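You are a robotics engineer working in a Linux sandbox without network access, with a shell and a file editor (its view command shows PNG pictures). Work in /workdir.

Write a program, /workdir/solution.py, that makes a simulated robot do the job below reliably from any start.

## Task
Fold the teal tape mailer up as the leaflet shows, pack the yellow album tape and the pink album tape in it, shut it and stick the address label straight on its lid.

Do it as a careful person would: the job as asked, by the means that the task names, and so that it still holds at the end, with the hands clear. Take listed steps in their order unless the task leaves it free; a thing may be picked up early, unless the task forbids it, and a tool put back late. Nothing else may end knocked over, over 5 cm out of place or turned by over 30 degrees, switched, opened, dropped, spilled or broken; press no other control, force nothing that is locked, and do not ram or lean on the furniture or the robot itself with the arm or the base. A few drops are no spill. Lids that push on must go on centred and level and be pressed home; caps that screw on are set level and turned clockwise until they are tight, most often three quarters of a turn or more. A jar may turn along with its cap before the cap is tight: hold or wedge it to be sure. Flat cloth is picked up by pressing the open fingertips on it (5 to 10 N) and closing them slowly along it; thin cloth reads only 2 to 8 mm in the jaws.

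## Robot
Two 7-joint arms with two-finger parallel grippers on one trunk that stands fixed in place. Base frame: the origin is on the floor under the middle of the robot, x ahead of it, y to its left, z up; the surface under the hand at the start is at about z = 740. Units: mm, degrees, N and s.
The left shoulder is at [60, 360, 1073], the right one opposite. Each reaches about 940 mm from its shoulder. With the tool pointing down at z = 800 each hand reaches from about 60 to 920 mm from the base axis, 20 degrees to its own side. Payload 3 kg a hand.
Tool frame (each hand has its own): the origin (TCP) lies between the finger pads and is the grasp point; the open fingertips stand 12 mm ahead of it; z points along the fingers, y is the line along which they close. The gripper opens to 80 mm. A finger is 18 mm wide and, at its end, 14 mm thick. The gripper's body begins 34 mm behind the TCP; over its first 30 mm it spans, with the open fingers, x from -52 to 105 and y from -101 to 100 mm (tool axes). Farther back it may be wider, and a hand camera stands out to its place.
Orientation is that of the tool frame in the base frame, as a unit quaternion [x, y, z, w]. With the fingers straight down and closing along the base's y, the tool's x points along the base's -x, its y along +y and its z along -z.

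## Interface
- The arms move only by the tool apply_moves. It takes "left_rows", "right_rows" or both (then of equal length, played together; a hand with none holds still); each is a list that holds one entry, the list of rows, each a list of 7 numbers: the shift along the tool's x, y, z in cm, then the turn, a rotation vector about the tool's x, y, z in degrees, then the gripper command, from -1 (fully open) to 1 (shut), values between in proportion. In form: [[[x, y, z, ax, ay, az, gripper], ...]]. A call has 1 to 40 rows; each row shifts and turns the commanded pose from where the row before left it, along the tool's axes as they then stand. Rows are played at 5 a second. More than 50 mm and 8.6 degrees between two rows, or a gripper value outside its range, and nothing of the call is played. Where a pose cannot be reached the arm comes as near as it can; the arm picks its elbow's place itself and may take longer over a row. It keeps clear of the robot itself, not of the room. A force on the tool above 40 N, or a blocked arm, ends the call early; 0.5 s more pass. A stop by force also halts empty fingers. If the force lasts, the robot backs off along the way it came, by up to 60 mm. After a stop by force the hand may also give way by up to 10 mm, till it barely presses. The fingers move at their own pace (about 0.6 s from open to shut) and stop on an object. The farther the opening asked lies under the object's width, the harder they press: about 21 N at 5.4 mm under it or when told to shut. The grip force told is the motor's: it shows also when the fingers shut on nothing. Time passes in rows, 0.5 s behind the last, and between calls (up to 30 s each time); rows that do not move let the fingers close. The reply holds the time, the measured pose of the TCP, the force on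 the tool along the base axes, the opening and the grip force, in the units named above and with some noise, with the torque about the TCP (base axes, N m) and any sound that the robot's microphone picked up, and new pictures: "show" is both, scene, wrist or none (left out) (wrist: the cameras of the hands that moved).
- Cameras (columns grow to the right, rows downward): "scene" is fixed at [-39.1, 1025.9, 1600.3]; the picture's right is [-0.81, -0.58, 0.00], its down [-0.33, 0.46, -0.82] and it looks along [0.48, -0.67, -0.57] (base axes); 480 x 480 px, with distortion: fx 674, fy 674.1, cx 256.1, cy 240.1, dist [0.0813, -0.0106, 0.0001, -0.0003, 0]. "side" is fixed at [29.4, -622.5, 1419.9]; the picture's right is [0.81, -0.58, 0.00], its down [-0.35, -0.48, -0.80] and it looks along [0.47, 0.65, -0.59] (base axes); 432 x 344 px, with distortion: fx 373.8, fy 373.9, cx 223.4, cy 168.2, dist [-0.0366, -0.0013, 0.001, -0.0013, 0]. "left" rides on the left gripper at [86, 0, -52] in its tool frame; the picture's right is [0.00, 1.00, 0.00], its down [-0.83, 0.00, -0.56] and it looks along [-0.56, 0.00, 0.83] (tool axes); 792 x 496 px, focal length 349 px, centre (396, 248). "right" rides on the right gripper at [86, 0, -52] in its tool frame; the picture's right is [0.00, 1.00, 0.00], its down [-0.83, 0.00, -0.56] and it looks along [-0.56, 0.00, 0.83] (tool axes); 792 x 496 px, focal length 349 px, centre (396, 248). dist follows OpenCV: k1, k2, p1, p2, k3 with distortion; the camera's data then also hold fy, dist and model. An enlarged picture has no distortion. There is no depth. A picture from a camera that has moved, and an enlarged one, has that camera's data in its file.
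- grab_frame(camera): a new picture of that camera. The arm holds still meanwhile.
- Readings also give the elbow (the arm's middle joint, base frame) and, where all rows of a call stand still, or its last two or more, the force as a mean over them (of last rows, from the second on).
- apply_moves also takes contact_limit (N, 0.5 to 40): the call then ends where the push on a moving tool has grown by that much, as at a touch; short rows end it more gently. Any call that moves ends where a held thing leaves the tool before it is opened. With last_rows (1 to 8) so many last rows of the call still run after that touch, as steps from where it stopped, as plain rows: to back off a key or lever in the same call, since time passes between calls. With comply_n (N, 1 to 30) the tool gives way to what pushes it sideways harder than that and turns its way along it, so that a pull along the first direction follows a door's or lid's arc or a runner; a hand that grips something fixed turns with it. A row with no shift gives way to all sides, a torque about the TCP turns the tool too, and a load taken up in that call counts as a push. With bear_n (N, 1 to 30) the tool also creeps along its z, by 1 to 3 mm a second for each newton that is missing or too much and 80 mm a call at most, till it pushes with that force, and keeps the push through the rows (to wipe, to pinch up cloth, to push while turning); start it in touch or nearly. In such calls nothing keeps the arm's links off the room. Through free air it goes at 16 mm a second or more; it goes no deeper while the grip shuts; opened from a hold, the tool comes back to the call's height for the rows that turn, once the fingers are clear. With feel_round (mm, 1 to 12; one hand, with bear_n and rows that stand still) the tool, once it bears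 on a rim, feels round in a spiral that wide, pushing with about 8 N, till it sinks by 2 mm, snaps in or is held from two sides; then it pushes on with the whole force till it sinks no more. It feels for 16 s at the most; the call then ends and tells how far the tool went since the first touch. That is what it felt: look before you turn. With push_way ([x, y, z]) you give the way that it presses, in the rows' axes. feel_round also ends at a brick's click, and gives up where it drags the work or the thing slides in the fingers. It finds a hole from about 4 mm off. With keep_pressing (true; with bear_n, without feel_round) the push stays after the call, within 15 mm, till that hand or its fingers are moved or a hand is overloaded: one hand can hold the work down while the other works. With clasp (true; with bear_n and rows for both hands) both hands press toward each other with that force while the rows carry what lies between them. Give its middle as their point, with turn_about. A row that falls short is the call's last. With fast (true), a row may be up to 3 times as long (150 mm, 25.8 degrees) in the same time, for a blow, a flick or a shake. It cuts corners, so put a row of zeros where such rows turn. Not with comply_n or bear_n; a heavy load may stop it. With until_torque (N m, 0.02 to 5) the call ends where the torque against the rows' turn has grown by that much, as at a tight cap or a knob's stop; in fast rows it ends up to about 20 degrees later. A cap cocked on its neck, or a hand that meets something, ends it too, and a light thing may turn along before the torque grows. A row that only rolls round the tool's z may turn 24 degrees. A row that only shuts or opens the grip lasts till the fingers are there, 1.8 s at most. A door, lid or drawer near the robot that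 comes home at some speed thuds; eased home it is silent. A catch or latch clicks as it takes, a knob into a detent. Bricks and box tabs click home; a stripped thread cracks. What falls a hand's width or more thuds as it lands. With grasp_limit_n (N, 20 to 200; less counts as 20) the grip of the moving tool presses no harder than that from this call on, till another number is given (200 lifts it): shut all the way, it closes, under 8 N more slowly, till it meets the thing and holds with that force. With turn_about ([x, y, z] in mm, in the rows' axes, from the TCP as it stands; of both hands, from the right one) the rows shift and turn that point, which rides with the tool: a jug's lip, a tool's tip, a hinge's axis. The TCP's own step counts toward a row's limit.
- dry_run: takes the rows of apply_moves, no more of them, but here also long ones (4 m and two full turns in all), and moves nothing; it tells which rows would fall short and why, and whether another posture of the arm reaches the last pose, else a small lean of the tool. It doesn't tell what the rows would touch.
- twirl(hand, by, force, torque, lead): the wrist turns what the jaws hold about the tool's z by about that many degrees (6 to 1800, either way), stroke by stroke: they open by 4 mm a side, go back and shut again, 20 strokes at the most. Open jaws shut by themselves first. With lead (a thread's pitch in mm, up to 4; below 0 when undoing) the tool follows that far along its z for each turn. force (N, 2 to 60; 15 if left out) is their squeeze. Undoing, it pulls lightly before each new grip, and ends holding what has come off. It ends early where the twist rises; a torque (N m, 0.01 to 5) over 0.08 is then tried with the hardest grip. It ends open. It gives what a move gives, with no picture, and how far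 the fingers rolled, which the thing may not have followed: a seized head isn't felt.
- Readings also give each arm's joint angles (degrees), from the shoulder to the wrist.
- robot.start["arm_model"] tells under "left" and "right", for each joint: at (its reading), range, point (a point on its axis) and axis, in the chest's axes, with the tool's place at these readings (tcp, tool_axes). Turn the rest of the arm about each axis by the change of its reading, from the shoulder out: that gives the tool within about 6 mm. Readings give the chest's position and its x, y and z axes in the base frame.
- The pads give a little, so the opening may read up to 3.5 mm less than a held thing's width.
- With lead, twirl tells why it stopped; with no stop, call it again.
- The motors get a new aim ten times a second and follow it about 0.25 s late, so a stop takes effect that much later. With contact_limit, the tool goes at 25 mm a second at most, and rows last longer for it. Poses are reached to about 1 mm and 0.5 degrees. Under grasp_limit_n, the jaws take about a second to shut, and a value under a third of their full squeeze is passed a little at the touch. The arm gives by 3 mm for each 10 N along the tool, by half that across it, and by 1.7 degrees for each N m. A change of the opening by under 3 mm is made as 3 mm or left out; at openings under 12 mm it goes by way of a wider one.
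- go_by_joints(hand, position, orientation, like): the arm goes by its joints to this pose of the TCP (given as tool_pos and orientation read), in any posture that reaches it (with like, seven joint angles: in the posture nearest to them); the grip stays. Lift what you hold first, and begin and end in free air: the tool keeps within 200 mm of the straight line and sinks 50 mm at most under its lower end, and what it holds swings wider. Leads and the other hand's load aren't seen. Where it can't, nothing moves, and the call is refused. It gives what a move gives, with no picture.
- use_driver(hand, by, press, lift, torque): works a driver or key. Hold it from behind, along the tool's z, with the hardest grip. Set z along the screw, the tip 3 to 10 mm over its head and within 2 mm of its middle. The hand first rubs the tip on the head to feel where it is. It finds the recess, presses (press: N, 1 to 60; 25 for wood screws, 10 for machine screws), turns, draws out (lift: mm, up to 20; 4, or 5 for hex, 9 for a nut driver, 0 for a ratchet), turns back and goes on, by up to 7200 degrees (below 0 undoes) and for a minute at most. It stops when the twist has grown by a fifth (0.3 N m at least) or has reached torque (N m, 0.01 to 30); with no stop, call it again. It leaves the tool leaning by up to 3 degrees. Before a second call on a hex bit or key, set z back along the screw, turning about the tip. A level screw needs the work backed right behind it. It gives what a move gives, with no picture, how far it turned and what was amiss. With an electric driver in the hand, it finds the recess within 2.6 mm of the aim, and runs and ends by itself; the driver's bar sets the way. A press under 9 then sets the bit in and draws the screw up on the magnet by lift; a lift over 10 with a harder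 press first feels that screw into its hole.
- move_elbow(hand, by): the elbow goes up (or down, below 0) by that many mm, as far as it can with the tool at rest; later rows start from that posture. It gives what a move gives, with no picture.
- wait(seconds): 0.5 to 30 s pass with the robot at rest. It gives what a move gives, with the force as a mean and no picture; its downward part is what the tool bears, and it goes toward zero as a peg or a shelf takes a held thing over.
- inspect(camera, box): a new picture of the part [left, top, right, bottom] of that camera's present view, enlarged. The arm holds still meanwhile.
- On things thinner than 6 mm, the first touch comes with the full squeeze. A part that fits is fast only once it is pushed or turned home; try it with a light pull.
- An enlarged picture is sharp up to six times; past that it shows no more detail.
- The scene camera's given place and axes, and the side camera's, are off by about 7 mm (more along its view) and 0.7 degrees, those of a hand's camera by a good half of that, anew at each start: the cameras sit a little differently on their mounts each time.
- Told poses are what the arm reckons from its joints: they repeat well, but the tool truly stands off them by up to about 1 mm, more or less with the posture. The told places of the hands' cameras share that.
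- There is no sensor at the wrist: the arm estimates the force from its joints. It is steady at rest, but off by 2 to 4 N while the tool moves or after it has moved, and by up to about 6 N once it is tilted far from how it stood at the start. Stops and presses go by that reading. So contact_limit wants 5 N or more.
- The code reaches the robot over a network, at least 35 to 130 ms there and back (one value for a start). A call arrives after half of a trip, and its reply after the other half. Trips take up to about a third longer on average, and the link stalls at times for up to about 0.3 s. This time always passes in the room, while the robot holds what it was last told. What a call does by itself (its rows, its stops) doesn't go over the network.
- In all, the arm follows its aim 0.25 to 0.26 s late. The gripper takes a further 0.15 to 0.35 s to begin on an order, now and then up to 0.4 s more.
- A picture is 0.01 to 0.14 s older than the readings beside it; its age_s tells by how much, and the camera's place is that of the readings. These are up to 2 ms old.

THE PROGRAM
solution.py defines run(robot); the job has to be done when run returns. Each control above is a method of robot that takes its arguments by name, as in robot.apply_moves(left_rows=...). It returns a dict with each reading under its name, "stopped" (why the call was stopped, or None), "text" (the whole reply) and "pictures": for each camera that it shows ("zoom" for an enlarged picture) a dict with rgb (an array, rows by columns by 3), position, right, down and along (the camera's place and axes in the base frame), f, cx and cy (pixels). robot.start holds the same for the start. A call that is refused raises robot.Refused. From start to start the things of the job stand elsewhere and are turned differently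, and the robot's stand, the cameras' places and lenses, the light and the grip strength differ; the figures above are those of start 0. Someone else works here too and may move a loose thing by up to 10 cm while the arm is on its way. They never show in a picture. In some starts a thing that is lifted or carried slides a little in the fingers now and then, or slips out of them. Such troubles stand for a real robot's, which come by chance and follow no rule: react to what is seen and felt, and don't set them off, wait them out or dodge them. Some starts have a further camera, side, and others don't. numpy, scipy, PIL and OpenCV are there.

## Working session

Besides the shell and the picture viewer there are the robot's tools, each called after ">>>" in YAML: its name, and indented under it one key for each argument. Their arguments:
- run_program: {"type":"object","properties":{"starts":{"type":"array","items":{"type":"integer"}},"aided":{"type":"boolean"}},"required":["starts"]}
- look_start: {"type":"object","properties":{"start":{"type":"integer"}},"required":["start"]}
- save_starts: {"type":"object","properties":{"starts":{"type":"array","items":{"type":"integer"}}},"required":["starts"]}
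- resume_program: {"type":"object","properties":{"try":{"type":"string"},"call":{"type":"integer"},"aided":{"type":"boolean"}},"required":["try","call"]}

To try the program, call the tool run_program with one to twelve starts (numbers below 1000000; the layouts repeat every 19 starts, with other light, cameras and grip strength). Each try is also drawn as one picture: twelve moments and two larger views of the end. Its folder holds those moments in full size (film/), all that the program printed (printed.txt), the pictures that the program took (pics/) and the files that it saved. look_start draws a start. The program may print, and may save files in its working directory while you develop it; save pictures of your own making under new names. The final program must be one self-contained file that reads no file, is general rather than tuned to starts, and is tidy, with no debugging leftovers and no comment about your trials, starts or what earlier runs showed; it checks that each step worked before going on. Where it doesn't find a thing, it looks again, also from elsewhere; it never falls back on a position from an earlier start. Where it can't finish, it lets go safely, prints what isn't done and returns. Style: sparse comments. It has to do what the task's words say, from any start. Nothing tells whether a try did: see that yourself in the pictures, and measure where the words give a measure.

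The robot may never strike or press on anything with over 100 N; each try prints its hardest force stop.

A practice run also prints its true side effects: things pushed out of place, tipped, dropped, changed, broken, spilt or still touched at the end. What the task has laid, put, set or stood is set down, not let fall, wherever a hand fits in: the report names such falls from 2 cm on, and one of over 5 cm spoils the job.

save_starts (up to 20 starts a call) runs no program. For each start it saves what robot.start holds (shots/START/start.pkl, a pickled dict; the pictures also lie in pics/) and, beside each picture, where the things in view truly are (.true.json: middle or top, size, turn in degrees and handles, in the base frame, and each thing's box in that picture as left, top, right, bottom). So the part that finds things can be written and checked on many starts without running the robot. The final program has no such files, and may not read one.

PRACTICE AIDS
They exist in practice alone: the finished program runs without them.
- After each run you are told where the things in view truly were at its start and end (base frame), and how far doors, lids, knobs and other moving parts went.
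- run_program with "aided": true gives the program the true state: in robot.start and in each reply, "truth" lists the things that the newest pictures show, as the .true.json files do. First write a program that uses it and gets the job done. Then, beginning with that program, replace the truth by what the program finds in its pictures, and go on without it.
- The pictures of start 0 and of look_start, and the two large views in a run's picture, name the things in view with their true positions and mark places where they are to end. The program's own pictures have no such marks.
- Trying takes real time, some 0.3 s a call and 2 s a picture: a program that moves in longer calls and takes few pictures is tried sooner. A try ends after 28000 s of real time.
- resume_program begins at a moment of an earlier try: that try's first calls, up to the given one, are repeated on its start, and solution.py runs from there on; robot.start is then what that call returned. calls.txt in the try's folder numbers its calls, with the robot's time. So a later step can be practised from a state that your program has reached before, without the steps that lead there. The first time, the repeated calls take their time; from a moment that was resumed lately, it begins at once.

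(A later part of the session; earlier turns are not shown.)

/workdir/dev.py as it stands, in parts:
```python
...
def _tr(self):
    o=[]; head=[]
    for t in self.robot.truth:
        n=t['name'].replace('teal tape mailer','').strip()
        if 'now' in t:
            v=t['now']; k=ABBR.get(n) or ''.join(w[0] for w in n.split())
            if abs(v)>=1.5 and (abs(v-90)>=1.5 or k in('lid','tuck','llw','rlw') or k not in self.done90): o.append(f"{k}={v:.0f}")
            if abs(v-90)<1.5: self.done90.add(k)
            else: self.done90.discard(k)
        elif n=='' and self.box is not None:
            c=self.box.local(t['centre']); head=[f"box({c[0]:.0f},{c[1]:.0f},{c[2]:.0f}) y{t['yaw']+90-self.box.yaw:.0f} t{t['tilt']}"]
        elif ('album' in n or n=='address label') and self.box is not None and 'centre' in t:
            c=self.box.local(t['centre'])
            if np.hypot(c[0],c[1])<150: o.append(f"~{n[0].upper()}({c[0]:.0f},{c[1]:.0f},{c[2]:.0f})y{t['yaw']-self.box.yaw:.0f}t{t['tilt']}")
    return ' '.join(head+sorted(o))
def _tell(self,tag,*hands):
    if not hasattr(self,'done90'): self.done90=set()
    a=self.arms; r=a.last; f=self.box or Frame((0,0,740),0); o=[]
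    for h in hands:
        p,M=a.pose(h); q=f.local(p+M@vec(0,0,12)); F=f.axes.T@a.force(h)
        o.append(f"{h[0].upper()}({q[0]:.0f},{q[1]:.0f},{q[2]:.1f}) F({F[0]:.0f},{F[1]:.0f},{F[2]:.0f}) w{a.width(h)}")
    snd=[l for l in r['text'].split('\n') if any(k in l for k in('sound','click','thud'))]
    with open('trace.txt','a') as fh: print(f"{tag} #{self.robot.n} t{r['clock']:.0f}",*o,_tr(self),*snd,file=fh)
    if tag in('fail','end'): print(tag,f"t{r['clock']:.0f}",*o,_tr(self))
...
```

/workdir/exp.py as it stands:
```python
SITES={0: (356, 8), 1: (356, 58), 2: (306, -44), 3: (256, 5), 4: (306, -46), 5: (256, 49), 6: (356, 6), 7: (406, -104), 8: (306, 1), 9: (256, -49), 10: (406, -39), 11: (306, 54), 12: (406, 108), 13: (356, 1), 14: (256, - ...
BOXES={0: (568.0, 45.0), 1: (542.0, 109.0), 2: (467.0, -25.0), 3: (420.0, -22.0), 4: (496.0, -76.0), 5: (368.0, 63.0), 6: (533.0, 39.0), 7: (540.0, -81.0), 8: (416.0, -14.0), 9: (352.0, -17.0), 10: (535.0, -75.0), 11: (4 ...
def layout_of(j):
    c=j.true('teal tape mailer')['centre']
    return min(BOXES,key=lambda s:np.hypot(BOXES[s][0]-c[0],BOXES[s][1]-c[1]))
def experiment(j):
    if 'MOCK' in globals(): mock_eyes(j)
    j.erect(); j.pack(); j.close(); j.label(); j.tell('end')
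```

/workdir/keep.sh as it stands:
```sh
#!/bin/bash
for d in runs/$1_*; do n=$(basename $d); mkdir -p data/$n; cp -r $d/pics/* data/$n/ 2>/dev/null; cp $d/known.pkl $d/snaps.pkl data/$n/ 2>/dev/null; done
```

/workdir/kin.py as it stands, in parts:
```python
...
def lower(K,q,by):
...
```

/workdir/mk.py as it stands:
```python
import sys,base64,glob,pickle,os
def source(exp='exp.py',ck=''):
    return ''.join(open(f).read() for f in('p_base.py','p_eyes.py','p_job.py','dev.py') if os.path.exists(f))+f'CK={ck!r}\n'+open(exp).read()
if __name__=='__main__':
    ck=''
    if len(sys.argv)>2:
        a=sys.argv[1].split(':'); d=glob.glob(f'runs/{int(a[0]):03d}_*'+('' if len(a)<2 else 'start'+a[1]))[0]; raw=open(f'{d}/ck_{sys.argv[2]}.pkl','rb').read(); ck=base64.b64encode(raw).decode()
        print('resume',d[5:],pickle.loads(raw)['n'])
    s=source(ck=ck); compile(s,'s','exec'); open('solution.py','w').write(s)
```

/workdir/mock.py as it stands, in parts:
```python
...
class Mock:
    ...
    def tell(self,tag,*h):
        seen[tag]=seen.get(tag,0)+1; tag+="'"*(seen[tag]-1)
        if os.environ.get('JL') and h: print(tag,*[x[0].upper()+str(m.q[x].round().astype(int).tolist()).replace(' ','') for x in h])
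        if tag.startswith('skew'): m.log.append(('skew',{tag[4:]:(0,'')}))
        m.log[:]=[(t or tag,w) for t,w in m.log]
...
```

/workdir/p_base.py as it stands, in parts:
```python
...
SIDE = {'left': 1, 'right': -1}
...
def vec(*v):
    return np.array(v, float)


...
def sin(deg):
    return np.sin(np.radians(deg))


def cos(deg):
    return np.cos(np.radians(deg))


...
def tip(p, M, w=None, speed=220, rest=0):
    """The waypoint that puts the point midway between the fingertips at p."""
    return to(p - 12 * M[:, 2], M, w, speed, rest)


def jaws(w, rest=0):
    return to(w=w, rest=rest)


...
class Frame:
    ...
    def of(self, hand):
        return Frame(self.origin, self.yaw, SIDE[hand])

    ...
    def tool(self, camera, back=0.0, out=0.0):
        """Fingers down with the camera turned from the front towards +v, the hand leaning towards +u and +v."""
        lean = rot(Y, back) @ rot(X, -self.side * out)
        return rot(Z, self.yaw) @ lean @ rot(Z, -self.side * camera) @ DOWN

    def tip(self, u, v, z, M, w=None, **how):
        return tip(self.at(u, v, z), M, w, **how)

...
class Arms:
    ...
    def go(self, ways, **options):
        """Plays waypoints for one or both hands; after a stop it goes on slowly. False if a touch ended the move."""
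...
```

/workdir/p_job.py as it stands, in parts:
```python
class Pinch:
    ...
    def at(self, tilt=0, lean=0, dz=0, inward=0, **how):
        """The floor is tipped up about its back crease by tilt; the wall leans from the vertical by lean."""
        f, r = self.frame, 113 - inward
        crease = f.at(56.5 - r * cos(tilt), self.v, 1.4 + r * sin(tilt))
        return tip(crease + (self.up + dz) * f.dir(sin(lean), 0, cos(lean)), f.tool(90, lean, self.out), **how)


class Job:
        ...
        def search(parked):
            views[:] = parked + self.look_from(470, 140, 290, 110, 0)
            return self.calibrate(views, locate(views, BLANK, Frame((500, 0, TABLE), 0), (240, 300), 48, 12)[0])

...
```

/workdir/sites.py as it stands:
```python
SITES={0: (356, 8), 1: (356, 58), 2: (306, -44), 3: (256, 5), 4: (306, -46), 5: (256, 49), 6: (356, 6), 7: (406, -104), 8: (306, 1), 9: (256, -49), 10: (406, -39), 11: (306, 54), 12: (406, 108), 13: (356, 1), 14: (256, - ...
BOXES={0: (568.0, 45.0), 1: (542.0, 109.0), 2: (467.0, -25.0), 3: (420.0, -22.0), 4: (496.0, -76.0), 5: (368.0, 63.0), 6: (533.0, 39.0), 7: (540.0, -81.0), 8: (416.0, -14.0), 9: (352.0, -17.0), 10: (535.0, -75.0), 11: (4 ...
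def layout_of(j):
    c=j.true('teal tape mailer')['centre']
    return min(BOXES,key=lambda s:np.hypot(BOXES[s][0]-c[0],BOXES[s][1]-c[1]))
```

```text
truly, parts that move: teal tape mailer left lid wing turns from 90 (shut) to 0 (open) degrees: 0 at the start, -7.9 to 1.4 on the way, -1.4 at the end; teal tape mailer left back ear turns from 90 (shut) to 0 (open) degrees: 0 at the start, 0 to 135.1 on the way, 89.5 at the end; teal tape mailer lid turns from 90 (shut) to 0 (open) degrees: -0 at the start, -2.4 to 10.5 on the way, -0.6 at the end; teal tape mailer tuck flap turns from 90 (shut) to 0 (open) degrees: -0 at the start, -0 to 7.4 on the way, 0.9 at the end; teal tape mailer back wall turns from 90 (shut) to 0 (open) degrees: -0 at the start, -0 to 136.2 on the way, 89.4 at the end; teal tape mailer right inner wall turns from 90 (shut) to 0 (open) degrees: 0 at the start, 0 to 120.2 on the way, 88.7 at the end; teal tape mailer right wall top turns from 90 (shut) to 0 (open) degrees: 0 at the start, 0 to 91.8 on the way, 90.6 at the end; teal tape mailer right outer wall turns from 90 (shut) to 0 (open) degrees: -0 at the start, -0.9 to 101.5 on the way, 89.5 at the end
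Trying again: the tapes have been moved.
Trying again: the tapes have been moved.
FAILED the tapes have been moved
fail t298 L(31,147,324.6) F(0,3,0) w80.0 R(8,-474,150.3) F(-0,2,0) w45.0 box(-1,-1,1) y-0 t0

start 64: the program ran to its end; ended at 271 s after 115 calls; force stops 0; side effects: none; picture: runs/083_start64/film.png
truly, at the start (base frame, mm): teal tape mailer middle [540.0, -81.0, 741.0], turned -89.0 degrees; yellow album tape middle [592.0, -388.0, 783.0], turned 167.0 degrees; teal tape mailer inside top [544.0, -81.0, 743.0], turned -89.0 degrees; pink album tape middle [576.0, -456.0, 783.0], turned 167.0 degrees; address label middle [498.0, 280.0, 815.0], turned -104.0 degrees; tape holder middle [584.0, -422.0, 751.0], turned 167.0 degrees; teal tape mailer right inner wall middle [544.0, -267.0, 741.0], turned to 0.0 degrees (shut 90.0, open 0.0); mailer leaflet middle [797.0, 268.0, 873.0], turned -86.0 degrees; label feeder middle [535.0, 271.0, 777.0], turned -104.0 degrees; teal tape mailer right wall top middle [543.0, -234.0, 741.0], turned to 0.0 degrees (shut 90.0, open 0.0); teal tape mailer left inner wall middle [536.0, 105.0, 741.0], turned to 0.0 degrees (shut 90.0, open 0.0); teal tape mailer left back ear middle [623.0, 31.0, 741.0], turned to 0.0 degrees (shut 90.0, open 0.0); teal tape mailer left wall top middle [537.0, 72.0, 741.0], turned to 0.0 degrees (shut 90.0, open 0.0); power tube middle [635.0, -607.0, 794.0], turned -90.0 degrees; preamp tube middle [570.0, -607.0, 780.0], turned -90.0 degrees; teal tape mailer right outer wall middle [543.0, -200.0, 741.0], turned to -0.0 degrees (shut 90.0, open 0.0)
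truly, at the end (base frame, mm): teal tape mailer middle [472.0, -44.0, 741.0], turned -90.0 degrees; yellow album tape middle [592.0, -388.0, 783.0], turned 167.0 degrees; teal tape mailer inside top [476.0, -44.0, 743.0], turned -90.0 degrees; pink album tape middle [576.0, -456.0, 783.0], turned 167.0 degrees; address label middle [498.0, 280.0, 815.0], turned -104.0 degrees; teal tape mailer left lid wing middle [535.0, 55.0, 858.0], turned to 5.7 degrees (shut 90.0, open 0.0); teal tape mailer tuck flap middle [546.0, -45.0, 938.0], turned to 1.0 degrees (shut 90.0, open 0.0); teal tape mailer left wall top middle [472.0, 41.0, 803.0], turned to 80.2 degrees (shut 90.0, open 0.0); teal tape mailer lid middle [536.0, -45.0, 857.0], turned to -6.8 degrees (shut 90.0, open 0.0); teal tape mailer right lid wing middle [536.0, -144.0, 858.0], turned to -1.0 degrees (shut 90.0, open 0.0); teal tape mailer left front ear middle [441.0, 41.0, 771.0], turned to 89.5 degrees (shut 90.0, open 0.0); teal tape mailer left outer wall middle [472.0, 44.0, 772.0], turned to 89.6 degrees (shut 90.0, open 0.0); teal tape mailer left inner wall middle [472.0, 37.0, 774.0], turned to 99.0 degrees (shut 90.0, open 0.0); teal tape mailer left back ear middle [504.0, 41.0, 771.0], turned to 89.5 degrees (shut 90.0, open 0.0); teal tape mailer right wall top middle [472.0, -130.0, 803.0], turned to 84.8 degrees (shut 90.0, open 0.0); teal tape mailer front wall middle [416.0, -44.0, 772.0], turned to 90.2 degrees (shut 90.0, open 0.0)
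truly, parts that move: teal tape mailer right inner wall turns from 90 (shut) to 0 (open) degrees: 0 at the start, 0 to 119.3 on the way, 94.5 at the end; teal tape mailer right wall top turns from 90 (shut) to 0 (open) degrees: 0 at the start, 0 to 99 on the way, 84.8 at the end; teal tape mailer left inner wall turns from 90 (shut) to 0 (open) degrees: 0 at the start, 0 to 120.6 on the way, 99 at the end; teal tape mailer left back ear turns from 90 (shut) to 0 (open) degrees: 0 at the start, -0.2 to 136.5 on the way, 89.5 at the end; teal tape mailer left wall top turns from 90 (shut) to 0 (open) degrees: 0 at the start, 0 to 80.3 on the way, 80.2 at the end; teal tape mailer right outer wall turns from 90 (shut) to 0 (open) degrees: -0 at the start, -0 to 90.4 on the way, 89.6 at the end; teal tape mailer right front ear turns from 90 (shut) to 0 (open) degrees: -0 at the start, -0.6 to 152 on the way, 89.5 at the end; teal tape mailer front wall turns from 90 (shut) to 0 (open) degrees: 0 at the start, -31.5 to 92.4 on the way, 90.2 at the end
Trying again: the tapes have been moved.
Trying again: the tapes have been moved.
FAILED the tapes have been moved
fail t265 L(-79,179,325.6) F(0,-0,-0) w79.9 R(97,-378,149.7) F(-1,2,-0) w44.8 box(-1,1,1) y0 t0 llw=6 lwt=80
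```

```bash
cd /workdir && ./keep.sh 083; for s in 57 59 61 63 72 64; do echo == $s; grep -E 'tapes' runs/083_start$s/trace.txt | head -2| cut -c1-120; done; echo; sed -E 's/ (l|r)(iw|wt)=[0-9]+//g' runs/083_start58/trace.txt | tail -9 | cut -c1-200; echo; head -32 runs/083_start68/trace.txt | cut -c1-190
```

```text
== 57
  > the holder with the tapes 0.99 (491,-375,44) err(1.3,-0.2,-0.4)
  > close tapes 0.64 (468,-373,44) err(16.0,-17.4,0.4)
== 59
  > the holder with the tapes 1.00 (491,-412,100) err(0.7,-1.1,0.4)
  > close tapes 0.46 (508,-412,100) err(-1.7,-17.3,0.1)
== 61
  > the holder with the tapes 0.97 (461,-380,-8) err(-2.4,-0.8,0.0)
  > close tapes 0.65 (457,-363,-8) err(4.0,-17.0,0.1)
== 63
  > the holder with the tapes 0.96 (579,-307,-20) err(1.3,-0.7,-0.2)
  > close tapes 0.57 (583,-290,-20) err(3.3,-18.3,-0.3)
== 72
  > the holder with the tapes 0.85 (394,-470,135) err(-1.7,-0.6,-0.1)
  > close tapes 0.45 (412,-465,134) err(-10.5,-17.5,-0.7)
== 64
  > the holder with the tapes 0.96 (584,-423,-13) err(-0.6,0.8,-0.4)
  > close tapes 0.58 (579,-405,-13) err(8.4,-15.2,-0.1)

[ck tray #90]
  > the mailer 0.63 (438,95,0) err(-1.7,0.6,0.4)
  > the holder with the tapes 1.00 (529,-315,-42) err(-1.8,-1.3,0.2)
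  > close tapes 0.80 (530,-314,-42) err(-1.8,0.5,0.3)
tape #97 t248 R(66,-435,63.7) F(1,-0,0) w16.6 box(2,-1,1) y-0 t0
  ! 99 stopped in row 12 (right hand): the held thing left the tool; the commanded pose is now th
  > follow mailer 0.53 (438,94,0) err(-1.6,-0.2,0.3)
fail #102 t257 L(-42,195,324.8) F(-0,1,-1) w79.8 R(-52,0,143.3) F(-0,-1,-1) w0.0 box(2,-1,1) y-0 t0 lid=-6 rlw=7
  ! 103 stopped in row 3 (right hand): the force on the tool changed by as much as was asked; the 

  > the mat 0.55 (316,380,0)
  > the flat mailer 0.99 (434,53,-0) err(1.3,0.3,-0.2)
  > close flat mailer 0.96 (434,51,-0) err(1.1,-1.6,-0.2)
  > final flat mailer 0.99 (434,53,-0) err(1.0,0.0,-0.2)
hold #20 t35 R(101,-24,6.7) F(-0,-3,16) w79.9 box(-1,-0,2) y0 t0
push #21 t38 L(-136,25,-0.3) F(-26,3,1) w0.0 box(-1,-0,2) y0 t0
shove #22 t42 L(-104,25,81.8) F(-0,-0,-0) w0.0 box(-1,-0,2) y0 t0
hop #24 t46 L(-109,60,12.7) F(-0,1,-0) w44.6 box(-1,-0,2) y0 t0
scoop #25 t50 L(-51,60,115.1) F(-1,0,-2) w44.6 box(-1,-0,2) y0 t0
pinch #26 t52 R(101,-24,6.7) F(-0,-3,17) w79.9 L(-61,60,90.2) F(-0,1,-1) w0.0 box(-1,-0,2) y0 t0
again: the front wall is not in the left hand #26 t52 L(-61,60,90.2) F(-0,1,-1) w0.0 R(101,-24,6.7) F(-0,-3,17) w79.9 box(-1,-0,2) y0 t0
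  > the flat mailer 0.99 (435,54,-0) err(1.4,0.8,-0.2)
  > close flat mailer 0.94 (435,52,-0) err(1.2,-1.2,-0.1)
  > final flat mailer 0.99 (435,54,-0) err(1.2,0.5,-0.2)
hold #42 t89 R(101,-23,7.0) F(0,-1,16) w79.9 box(-1,-1,2) y0 t0
push #43 t92 L(-130,25,0.6) F(-12,2,4) w0.0 box(-0,-1,2) y0 t0
shove #44 t95 L(-107,25,81.8) F(-9,5,2) w0.0 box(7,1,27) y0 t26 bw=26 fw=8
hop #46 t100 L(-109,60,12.7) F(0,1,0) w44.2 box(1,1,7) y0 t5 bw=5
scoop #47 t103 L(-52,60,115.2) F(-3,1,-2) w44.2 box(13,1,42) y0 t37 bw=30 fw=5 lid=7
pinch #48 t106 R(101,-22,7.6) F(2,-1,17) w79.9 L(-58,60,90.3) F(5,-2,-1) w3.0 box(8,1,37) y0 t32 bw=26 fw=21 lid=6
stood #49 t110 R(100,-22,6.9) F(-0,0,15) w79.9 L(-58,60,31.1) F(-3,3,6) w2.6 box(-2,1,1) y0 t0 fw=90
  ! 51 stopped in row 14 (left hand): the force on the tool passed its limit at 48 N (the reading
  ! 52 stopped in row 9 (right hand): the force on the tool passed its limit at 43 N (the reading
fail #52 t120 L(-57,193,30.9) F(-0,5,2) w2.6 R(60,139,150.6) F(1,-4,1) w79.5 box(5,143,2) y7 t0 bw=8
  ! 53 stopped in row 13 (left hand): the force on the tool passed its limit at 51 N (the reading
  ! 54 stopped in row 7 (left hand): the force on the tool passed its limit at 42 N (the readings
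```

```bash
cd /workdir && for s in 67 75; do echo == $s; grep -E '^(stood|slid|turned|handed|flat|square|r90|hooked|sq|sq0|press|  !)' runs/083_start$s/trace.txt | sed -E 's/ (lbe|lfe|llw|rlw|lid|tuck)=-?[0-9]+//g' | head -15 | cut -c1-150; done; echo == 65; grep -E '^(square|hooked|sq|sq0|press|  !)' runs/083_start65/trace.txt | sed -E 's/ (lbe|lfe|llw|rlw|lid|tuck)=-?[0-9]+//g' | head -5 | cut -c1-150
```

```text
== 67
stood #27 t54 L(99,20,7.4) F(-2,-1,14) w80.0 R(-57,-60,32.7) F(-5,-4,12) w2.9 box(-1,-3,1) y0 t0 fw=91
slid #29 t59 R(-56,-60,34.4) F(0,-1,0) w2.9 box(1,-2,2) y0 t1 bw=8 fw=88
turned #35 t83 R(-56,-60,35.4) F(-1,0,1) w2.9 box(1,-2,3) y0 t1 bw=66 fw=88
handed #43 t107 L(-60,69,23.3) F(1,1,-1) w2.9 box(0,-2,3) y0 t1 fw=79
flat #56 t145 R(-19,-195,160.9) F(0,1,-0) w0.0 L(-60,69,22.3) F(-0,0,-2) w2.9 box(0,-1,2) y0 t0 bw=60 fw=80 rfe=81 row=53
square #59 t156 L(-53,69,26.7) F(-2,0,3) w2.9 box(2,-2,4) y0 t2 bw=92 fw=92
  ! 60 stopped in row 15 (right hand): the force on the tool passed its limit at 40 N (the readin
r90 #61 t161 R(0,-123,109.5) F(2,0,-1) w36.0 box(4,-1,8) y1 t4 fw=92 low=3 rbe=89 rfe=89 riw=3 row=85 rwt=3
hooked #62 t167 R(-0,-77,25.2) F(-1,2,0) w35.9 box(3,-1,4) y1 t3 bw=88 fw=91 riw=76 row=88 rwt=78
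sq #63 t170 R(0,-84,24.6) F(2,1,1) w9.9 box(3,0,4) y1 t3 bw=87 riw=120 row=90 rwt=60
sq0 #64 t172 R(-1,-85,23.6) F(-3,0,-1) w9.2 box(3,0,3) y1 t1 bw=87 riw=115 rwt=64
press #65 t176 R(-0,-91,19.9) F(-5,3,22) w14.5 box(0,-3,1) y0 t0 bw=82 riw=109 rwt=71
sq #67 t182 R(-0,-85,24.1) F(1,-1,-0) w9.8 box(0,0,2) y0 t0 bw=83 riw=120 rwt=60
sq0 #68 t183 R(-0,-85,24.0) F(1,-3,0) w9.2 box(-1,0,2) y0 t0 bw=83 riw=114 rwt=66
press #69 t188 R(-0,-92,20.2) F(-2,5,21) w14.8 box(-1,-4,2) y0 t0 bw=82 riw=110 rwt=70
== 75
stood #27 t50 L(100,21,7.2) F(-3,1,19) w79.8 R(-58,-60,32.5) F(-3,-5,13) w2.8 box(-1,-1,1) y-0 t0 fw=90
slid #29 t53 R(-57,-60,34.9) F(-0,-2,3) w2.8 box(-1,0,3) y0 t1 bw=8 fw=88
turned #35 t78 R(-56,-60,34.6) F(2,2,4) w2.8 box(0,0,2) y0 t1 bw=66 fw=88
handed #43 t103 L(-60,69,23.0) F(-1,-0,2) w2.8 box(0,0,2) y0 t0 fw=79
slid #44 t104 L(-60,69,23.9) F(-2,-2,1) w2.8 box(0,-1,2) y0 t1 bw=72 fw=78
flat #57 t140 R(-19,-195,160.4) F(0,-2,-0) w0.0 L(-60,69,22.6) F(-1,-2,4) w2.8 box(1,0,2) y0 t0 bw=60 fw=80 rfe=82 row=52
square #60 t151 L(-54,69,26.9) F(-2,2,7) w2.9 box(2,-1,4) y0 t2 bw=92 fw=92
r90 #61 t154 R(-0,-123,109.8) F(-0,-2,0) w36.0 box(4,1,6) y1 t3 fw=92 low=2 rbe=89 rfe=89 riw=3 row=85 rwt=4
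hooked #62 t160 R(0,-77,26.1) F(-1,0,3) w36.0 box(4,1,4) y1 t2 bw=90 fw=91 riw=85 row=90 rwt=69
sq #63 t163 R(-0,-84,24.9) F(1,3,3) w9.8 box(4,1,3) y1 t2 riw=120 rwt=59
sq0 #64 t164 R(-2,-84,23.7) F(-3,1,1) w9.0 box(2,1,2) y1 t0 riw=119 rwt=60
press #65 t170 R(-1,-91,20.5) F(-5,4,21) w14.6 box(0,-3,1) y0 t0 bw=82 riw=114 rwt=66
sq #67 t175 R(0,-84,24.6) F(1,0,1) w9.7 box(0,1,2) y0 t0 bw=81 riw=121 rwt=59
sq0 #68 t176 R(-0,-85,24.5) F(1,-1,0) w8.9 box(0,1,2) y0 t0 bw=81 riw=120 rwt=60
press #69 t181 R(-1,-92,20.6) F(-3,6,22) w14.6 box(0,-3,2) y0 t0 bw=82 riw=114 rwt=65
== 65
square #60 t153 L(-53,70,26.9) F(-0,-1,9) w2.8 box(2,0,4) y0 t2 fw=92
hooked #62 t163 R(0,-76,25.3) F(0,2,-0) w36.4 box(3,0,4) y0 t2 fw=91 riw=84 row=90 rwt=69
sq #63 t166 R(0,-84,25.2) F(3,1,3) w10.1 box(3,1,4) y0 t2 riw=119 rwt=60
sq0 #64 t167 R(-1,-84,23.3) F(-2,0,0) w9.1 box(2,1,2) y1 t0 riw=119 rwt=60
press #65 t172 R(-0,-90,18.8) F(-3,5,17) w14.3 box(0,-2,2) y0 t0 riw=98 rwt=82 heard: click, click
```

```bash
cd /workdir && python3 - <<'E'
import glob,re
for d in sorted(glob.glob('runs/08[0-3]_*')):
    try: L=open(d+'/trace.txt').read().split('\n')
    except: continue
    out=[];cur=None
    for i,l in enumerate(L):
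        t=l.split(' ')[0]
        if t=='hooked': cur=[]; out.append(cur)
        if t=='press' and cur is not None:
            m=re.search(r'([LR])\(([^)]*)\) F\(([^)]*)\) w(\S+) box\(([^)]*)\)',l); h=m[1].lower()
            g=lambda k,l:(re.search(' '+k+r'=(-?\d+)',l) or [0,'90'])[1]
            p=L[i-1]; q=re.search(r' w(\S+) box\(([^)]*)\) y(\S+)',p)
            if len(cur)<2: cur.append(f"{h} w{q[1]} b{q[2]} y{q[3]} iw{g(h+'iw',p)}/{g(h+'wt',p)}>v{m[2].split(',')[1]} bv{m[5].split(',')[1]} F{m[3].split(',')[1]} {g(h+'iw',l)}/{g(h+'wt',l)}{'*' if 'click' in l else ''}")
    print(d[5:].replace('_start',':'),' || '.join(' ; '.join(c) for c in out)[:215])
E
```

```text
080:14 r w9.1 b3,0,4 y2 iw120/59>v-91 bv-4 F2 100/81* || l w9.1 b0,-3,3 y0 iw112/68>v88 bv0 F-8 109/70 ; l w9.1 b-1,-3,3 y0 iw115/65>v89 bv0 F-8 100/81*
080:16 r w9.1 b3,1,2 y1 iw119/61>v-90 bv-2 F5 98/82* || l w9.5 b0,-1,2 y0 iw102/78>v91 bv2 F-9 92/89*
080:3 r w9.0 b2,0,2 y1 iw120/60>v-91 bv-4 F6 99/81* || l w9.0 b-1,-1,2 y1 iw113/67>v90 bv2 F-8 98/82*
080:7 l w8.8 b2,-1,3 y-1 iw119/60>v90 bv2 F-7 99/81* || r w9.1 b1,0,1 y0 iw112/68>v-91 bv-3 F7 97/84*
081:33 r w9.1 b3,0,2 y1 iw120/60>v-91 bv-3 F7 99/81* || l w9.1 b0,-1,1 y0 iw112/68>v90 bv2 F-6 99/81*
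081:35 r w8.8 b2,0,3 y1 iw120/60>v-91 bv-3 F7 100/81* || l w9.2 b0,-1,2 y0 iw110/70>v90 bv3 F-9 109/70 ; l w8.8 b0,-1,2 y0 iw114/65>v91 bv2 F-7 98/82*
081:41 r w9.0 b2,1,2 y1 iw119/60>v-91 bv-3 F8 99/81* || l w9.2 b-2,-1,2 y0 iw110/70>v90 bv2 F-5 96/85*
081:62 r w9.0 b2,1,2 y1 iw120/60>v-90 bv-2 F4 100/81* || l w9.0 b0,-1,2 y0 iw114/66>v90 bv3 F-8 109/70 ; l w9.0 b1,-1,2 y0 iw116/64>v91 bv3 F-7 92/89*
082:36 r w9.0 b2,1,2 y2 iw119/61>v-91 bv-3 F4 100/81* || l w9.5 b0,0,1 y0 iw105/75>v90 bv2 F-8 96/85*
082:50 r w9.0 b1,1,3 y1 iw120/60>v-90 bv-2 F7 100/80* || l w9.2 b1,0,2 y0 iw112/68>v90 bv4 F-7 108/70 ; l w9.2 b1,0,2 y0 iw114/66>v91 bv4 F-9 98/82*
082:51 r w9.1 b2,1,3 y1 iw114/66>v-91 bv-2 F6 99/81* || l w9.3 b0,0,2 y0 iw105/76>v91 bv3 F-3 92/88*
082:53 r w8.9 b2,1,2 y1 iw119/61>v-90 bv-2 F11 99/81* || l w9.2 b-1,0,2 y0 iw106/74>v92 bv4 F-2 95/86*
083:57 r w9.2 b2,2,3 y1 iw119/60>v-90 bv-1 F6 100/80* || l w9.2 b0,0,2 y0 iw104/76>v91 bv3 F-3 95/86*
083:58 r w9.1 b2,0,2 y1 iw119/61>v-91 bv-3 F6 99/81* || l w9.4 b0,-2,2 y0 iw103/77>v91 bv2 F-7 98/82*
083:59 r w9.0 b2,0,2 y1 iw119/60>v-91 bv-3 F9 100/80* || l w9.4 b0,-1,1 y0 iw106/74>v90 bv2 F-9 98/83*
083:61 r w9.1 b1,1,2 y1 iw119/60>v-91 bv-2 F6 99/81* || l w9.4 b0,-1,1 y0 iw103/77>v90 bv2 F-5 98/83*
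083:63 r w9.1 b2,1,3 y1 iw118/62>v-90 bv-2 F6 100/80* || l w9.4 b1,0,2 y0 iw104/76>v90 bv2 F-6 96/84*
083:64 l w9.0 b1,-1,2 y-1 iw120/60>v90 bv3 F-7 100/80* || r w9.0 b0,0,2 y0 iw113/66>v-90 bv-3 F8 97/83*
083:65 r w9.1 b2,1,2 y1 iw119/60>v-90 bv-2 F5 98/82* || l w9.4 b0,0,1 y0 iw104/76>v91 bv3 F-6 96/84*
083:66 r w9.2 b3,0,2 y1 iw119/61>v-91 bv-4 F5 100/81* || l w9.4 b0,-1,2 y0 iw104/77>v90 bv2 F-9 98/82*
083:67 r w9.2 b3,0,3 y1 iw115/64>v-91 bv-3 F3 109/71 ; r w9.2 b-1,0,2 y0 iw114/66>v-92 bv-4 F5 110/70
083:68 
083:72 r w9.0 b3,1,2 y1 iw119/60>v-91 bv-2 F8 89/92* || l w9.0 b-2,0,2 y0 iw113/67>v91 bv5 F-2 107/70 ; l w9.0 b-1,0,2 y0 iw114/66>v92 bv4 F-0 94/86*
083:75 r w9.0 b2,1,2 y1 iw119/60>v-91 bv-3 F4 114/66 ; r w8.9 b0,1,2 y0 iw120/60>v-92 bv-3 F6 114/65
```

```bash
cd /workdir && python3 - <<'E'
s=open('dev.py').read()
s=s.replace('''    return ' '.join(head+sorted(o))''','''    A={t['name'][17:]:t['now'] for t in self.robot.truth if 'now' in t}
    for h in SIDE:
        if all(h+k in A for k in(' outer wall',' wall top',' inner wall')):
            a=np.cumsum([A[h+k] for k in(' outer wall',' wall top',' inner wall')])
            if a[2]>240 and getattr(self,'locking',None)==h: head.append(f"tab({88+vec(61.5,6.5,62)@cos(a):.1f},{1.4+vec(61.5,6.5,62)@sin(a):.1f})o{a[0]:.1f}")
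    return ' '.join(head+sorted(o))''')
s=s.replace("    if not hasattr(self,'done90'): self.done90=set()\n","    if not hasattr(self,'done90'): self.done90=set()\n    self.locking=hands[0] if hands and tag[:2] in('ho','sq','pr','lk') else None\n")
open('dev.py','w').write(s)
open('e_lock.py','w').write('''def experiment(j):
    hand='right'; other='left'; f=j.box.of(hand)
    def astride(v, out, z=24, w=None, speed=10, rest=0):
        return f.tip(0, v, z, f.tool(0, 0, out), w, speed=speed, rest=rest)
    def G(tag,*way,**o):
        j.go({hand:list(way),**o}); j.tell('lk'+tag,hand)
    j.tell('lk0',hand)
    for attempt in range(2):
        G('a',astride(79, -5, w=0, speed=25, rest=3))
        G('b',astride(82, -3), astride(83, 0, rest=2), astride(84, 6, rest=2))
        G('c',astride(85, 0, rest=3), left=[j.pinch.at(dz=-1, speed=10)])
        G('d',jaws(14, rest=2))
        G('e',astride(95, -2, rest=2))
        G('f',astride(95, -2, 18, rest=1))
        G('g',astride(95, -2, 12, rest=3))
        G('h',jaws(0, rest=5))
        G('i',jaws(14, rest=4))
        if 'click' in j.arms.heard: break
        G('j',astride(83, 0, w=22, speed=20), astride(80, -5, speed=20))
''')
E
cat sites.py e_lock.py > exp.py; python3 mk.py 83:75 hookedright
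```

```text
resume 083_start75 62
```

```bash
cd /workdir; ls; wc -l p_*.py dev.py e_*.py solution.py; cat e_lock.py
```

```text
card.py
data
dev.py
e_full.py
e_lock.py
e_survey.py
exp.py
fast.py
geo.py
ikb.py
ikc.py
ikfit.py
jl.py
keep.sh
kin.py
lay.py
mk.py
mock.py
mont.py
old
ortho.py
p_base.py
p_eyes.py
p_job.py
pics
post.py
runs
shots
sites.py
solution.py
start0
t_avg.py
t_blank.py
t_box.py
t_cal.py
t_cal2.py
t_chk.py
t_job.py
t_lab.py
t_mos.py
t_rack.py
t_v.py
t_v2.py
util.py
v
vt.py
   216 p_base.py
   166 p_eyes.py
   731 p_job.py
   130 dev.py
     3 e_full.py
    19 e_lock.py
    19 e_survey.py
  1268 solution.py
  2552 total
def experiment(j):
    hand='right'; other='left'; f=j.box.of(hand)
    def astride(v, out, z=24, w=None, speed=10, rest=0):
        return f.tip(0, v, z, f.tool(0, 0, out), w, speed=speed, rest=rest)
    def G(tag,*way,**o):
        j.go({hand:list(way),**o}); j.tell('lk'+tag,hand)
    j.tell('lk0',hand)
    for attempt in range(2):
        G('a',astride(79, -5, w=0, speed=25, rest=3))
        G('b',astride(82, -3), astride(83, 0, rest=2), astride(84, 6, rest=2))
        G('c',astride(85, 0, rest=3), left=[j.pinch.at(dz=-1, speed=10)])
        G('d',jaws(14, rest=2))
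        G('e',astride(95, -2, rest=2))
        G('f',astride(95, -2, 18, rest=1))
        G('g',astride(95, -2, 12, rest=3))
        G('h',jaws(0, rest=5))
        G('i',jaws(14, rest=4))
        if 'click' in j.arms.heard: break
        G('j',astride(83, 0, w=22, speed=20), astride(80, -5, speed=20))
```

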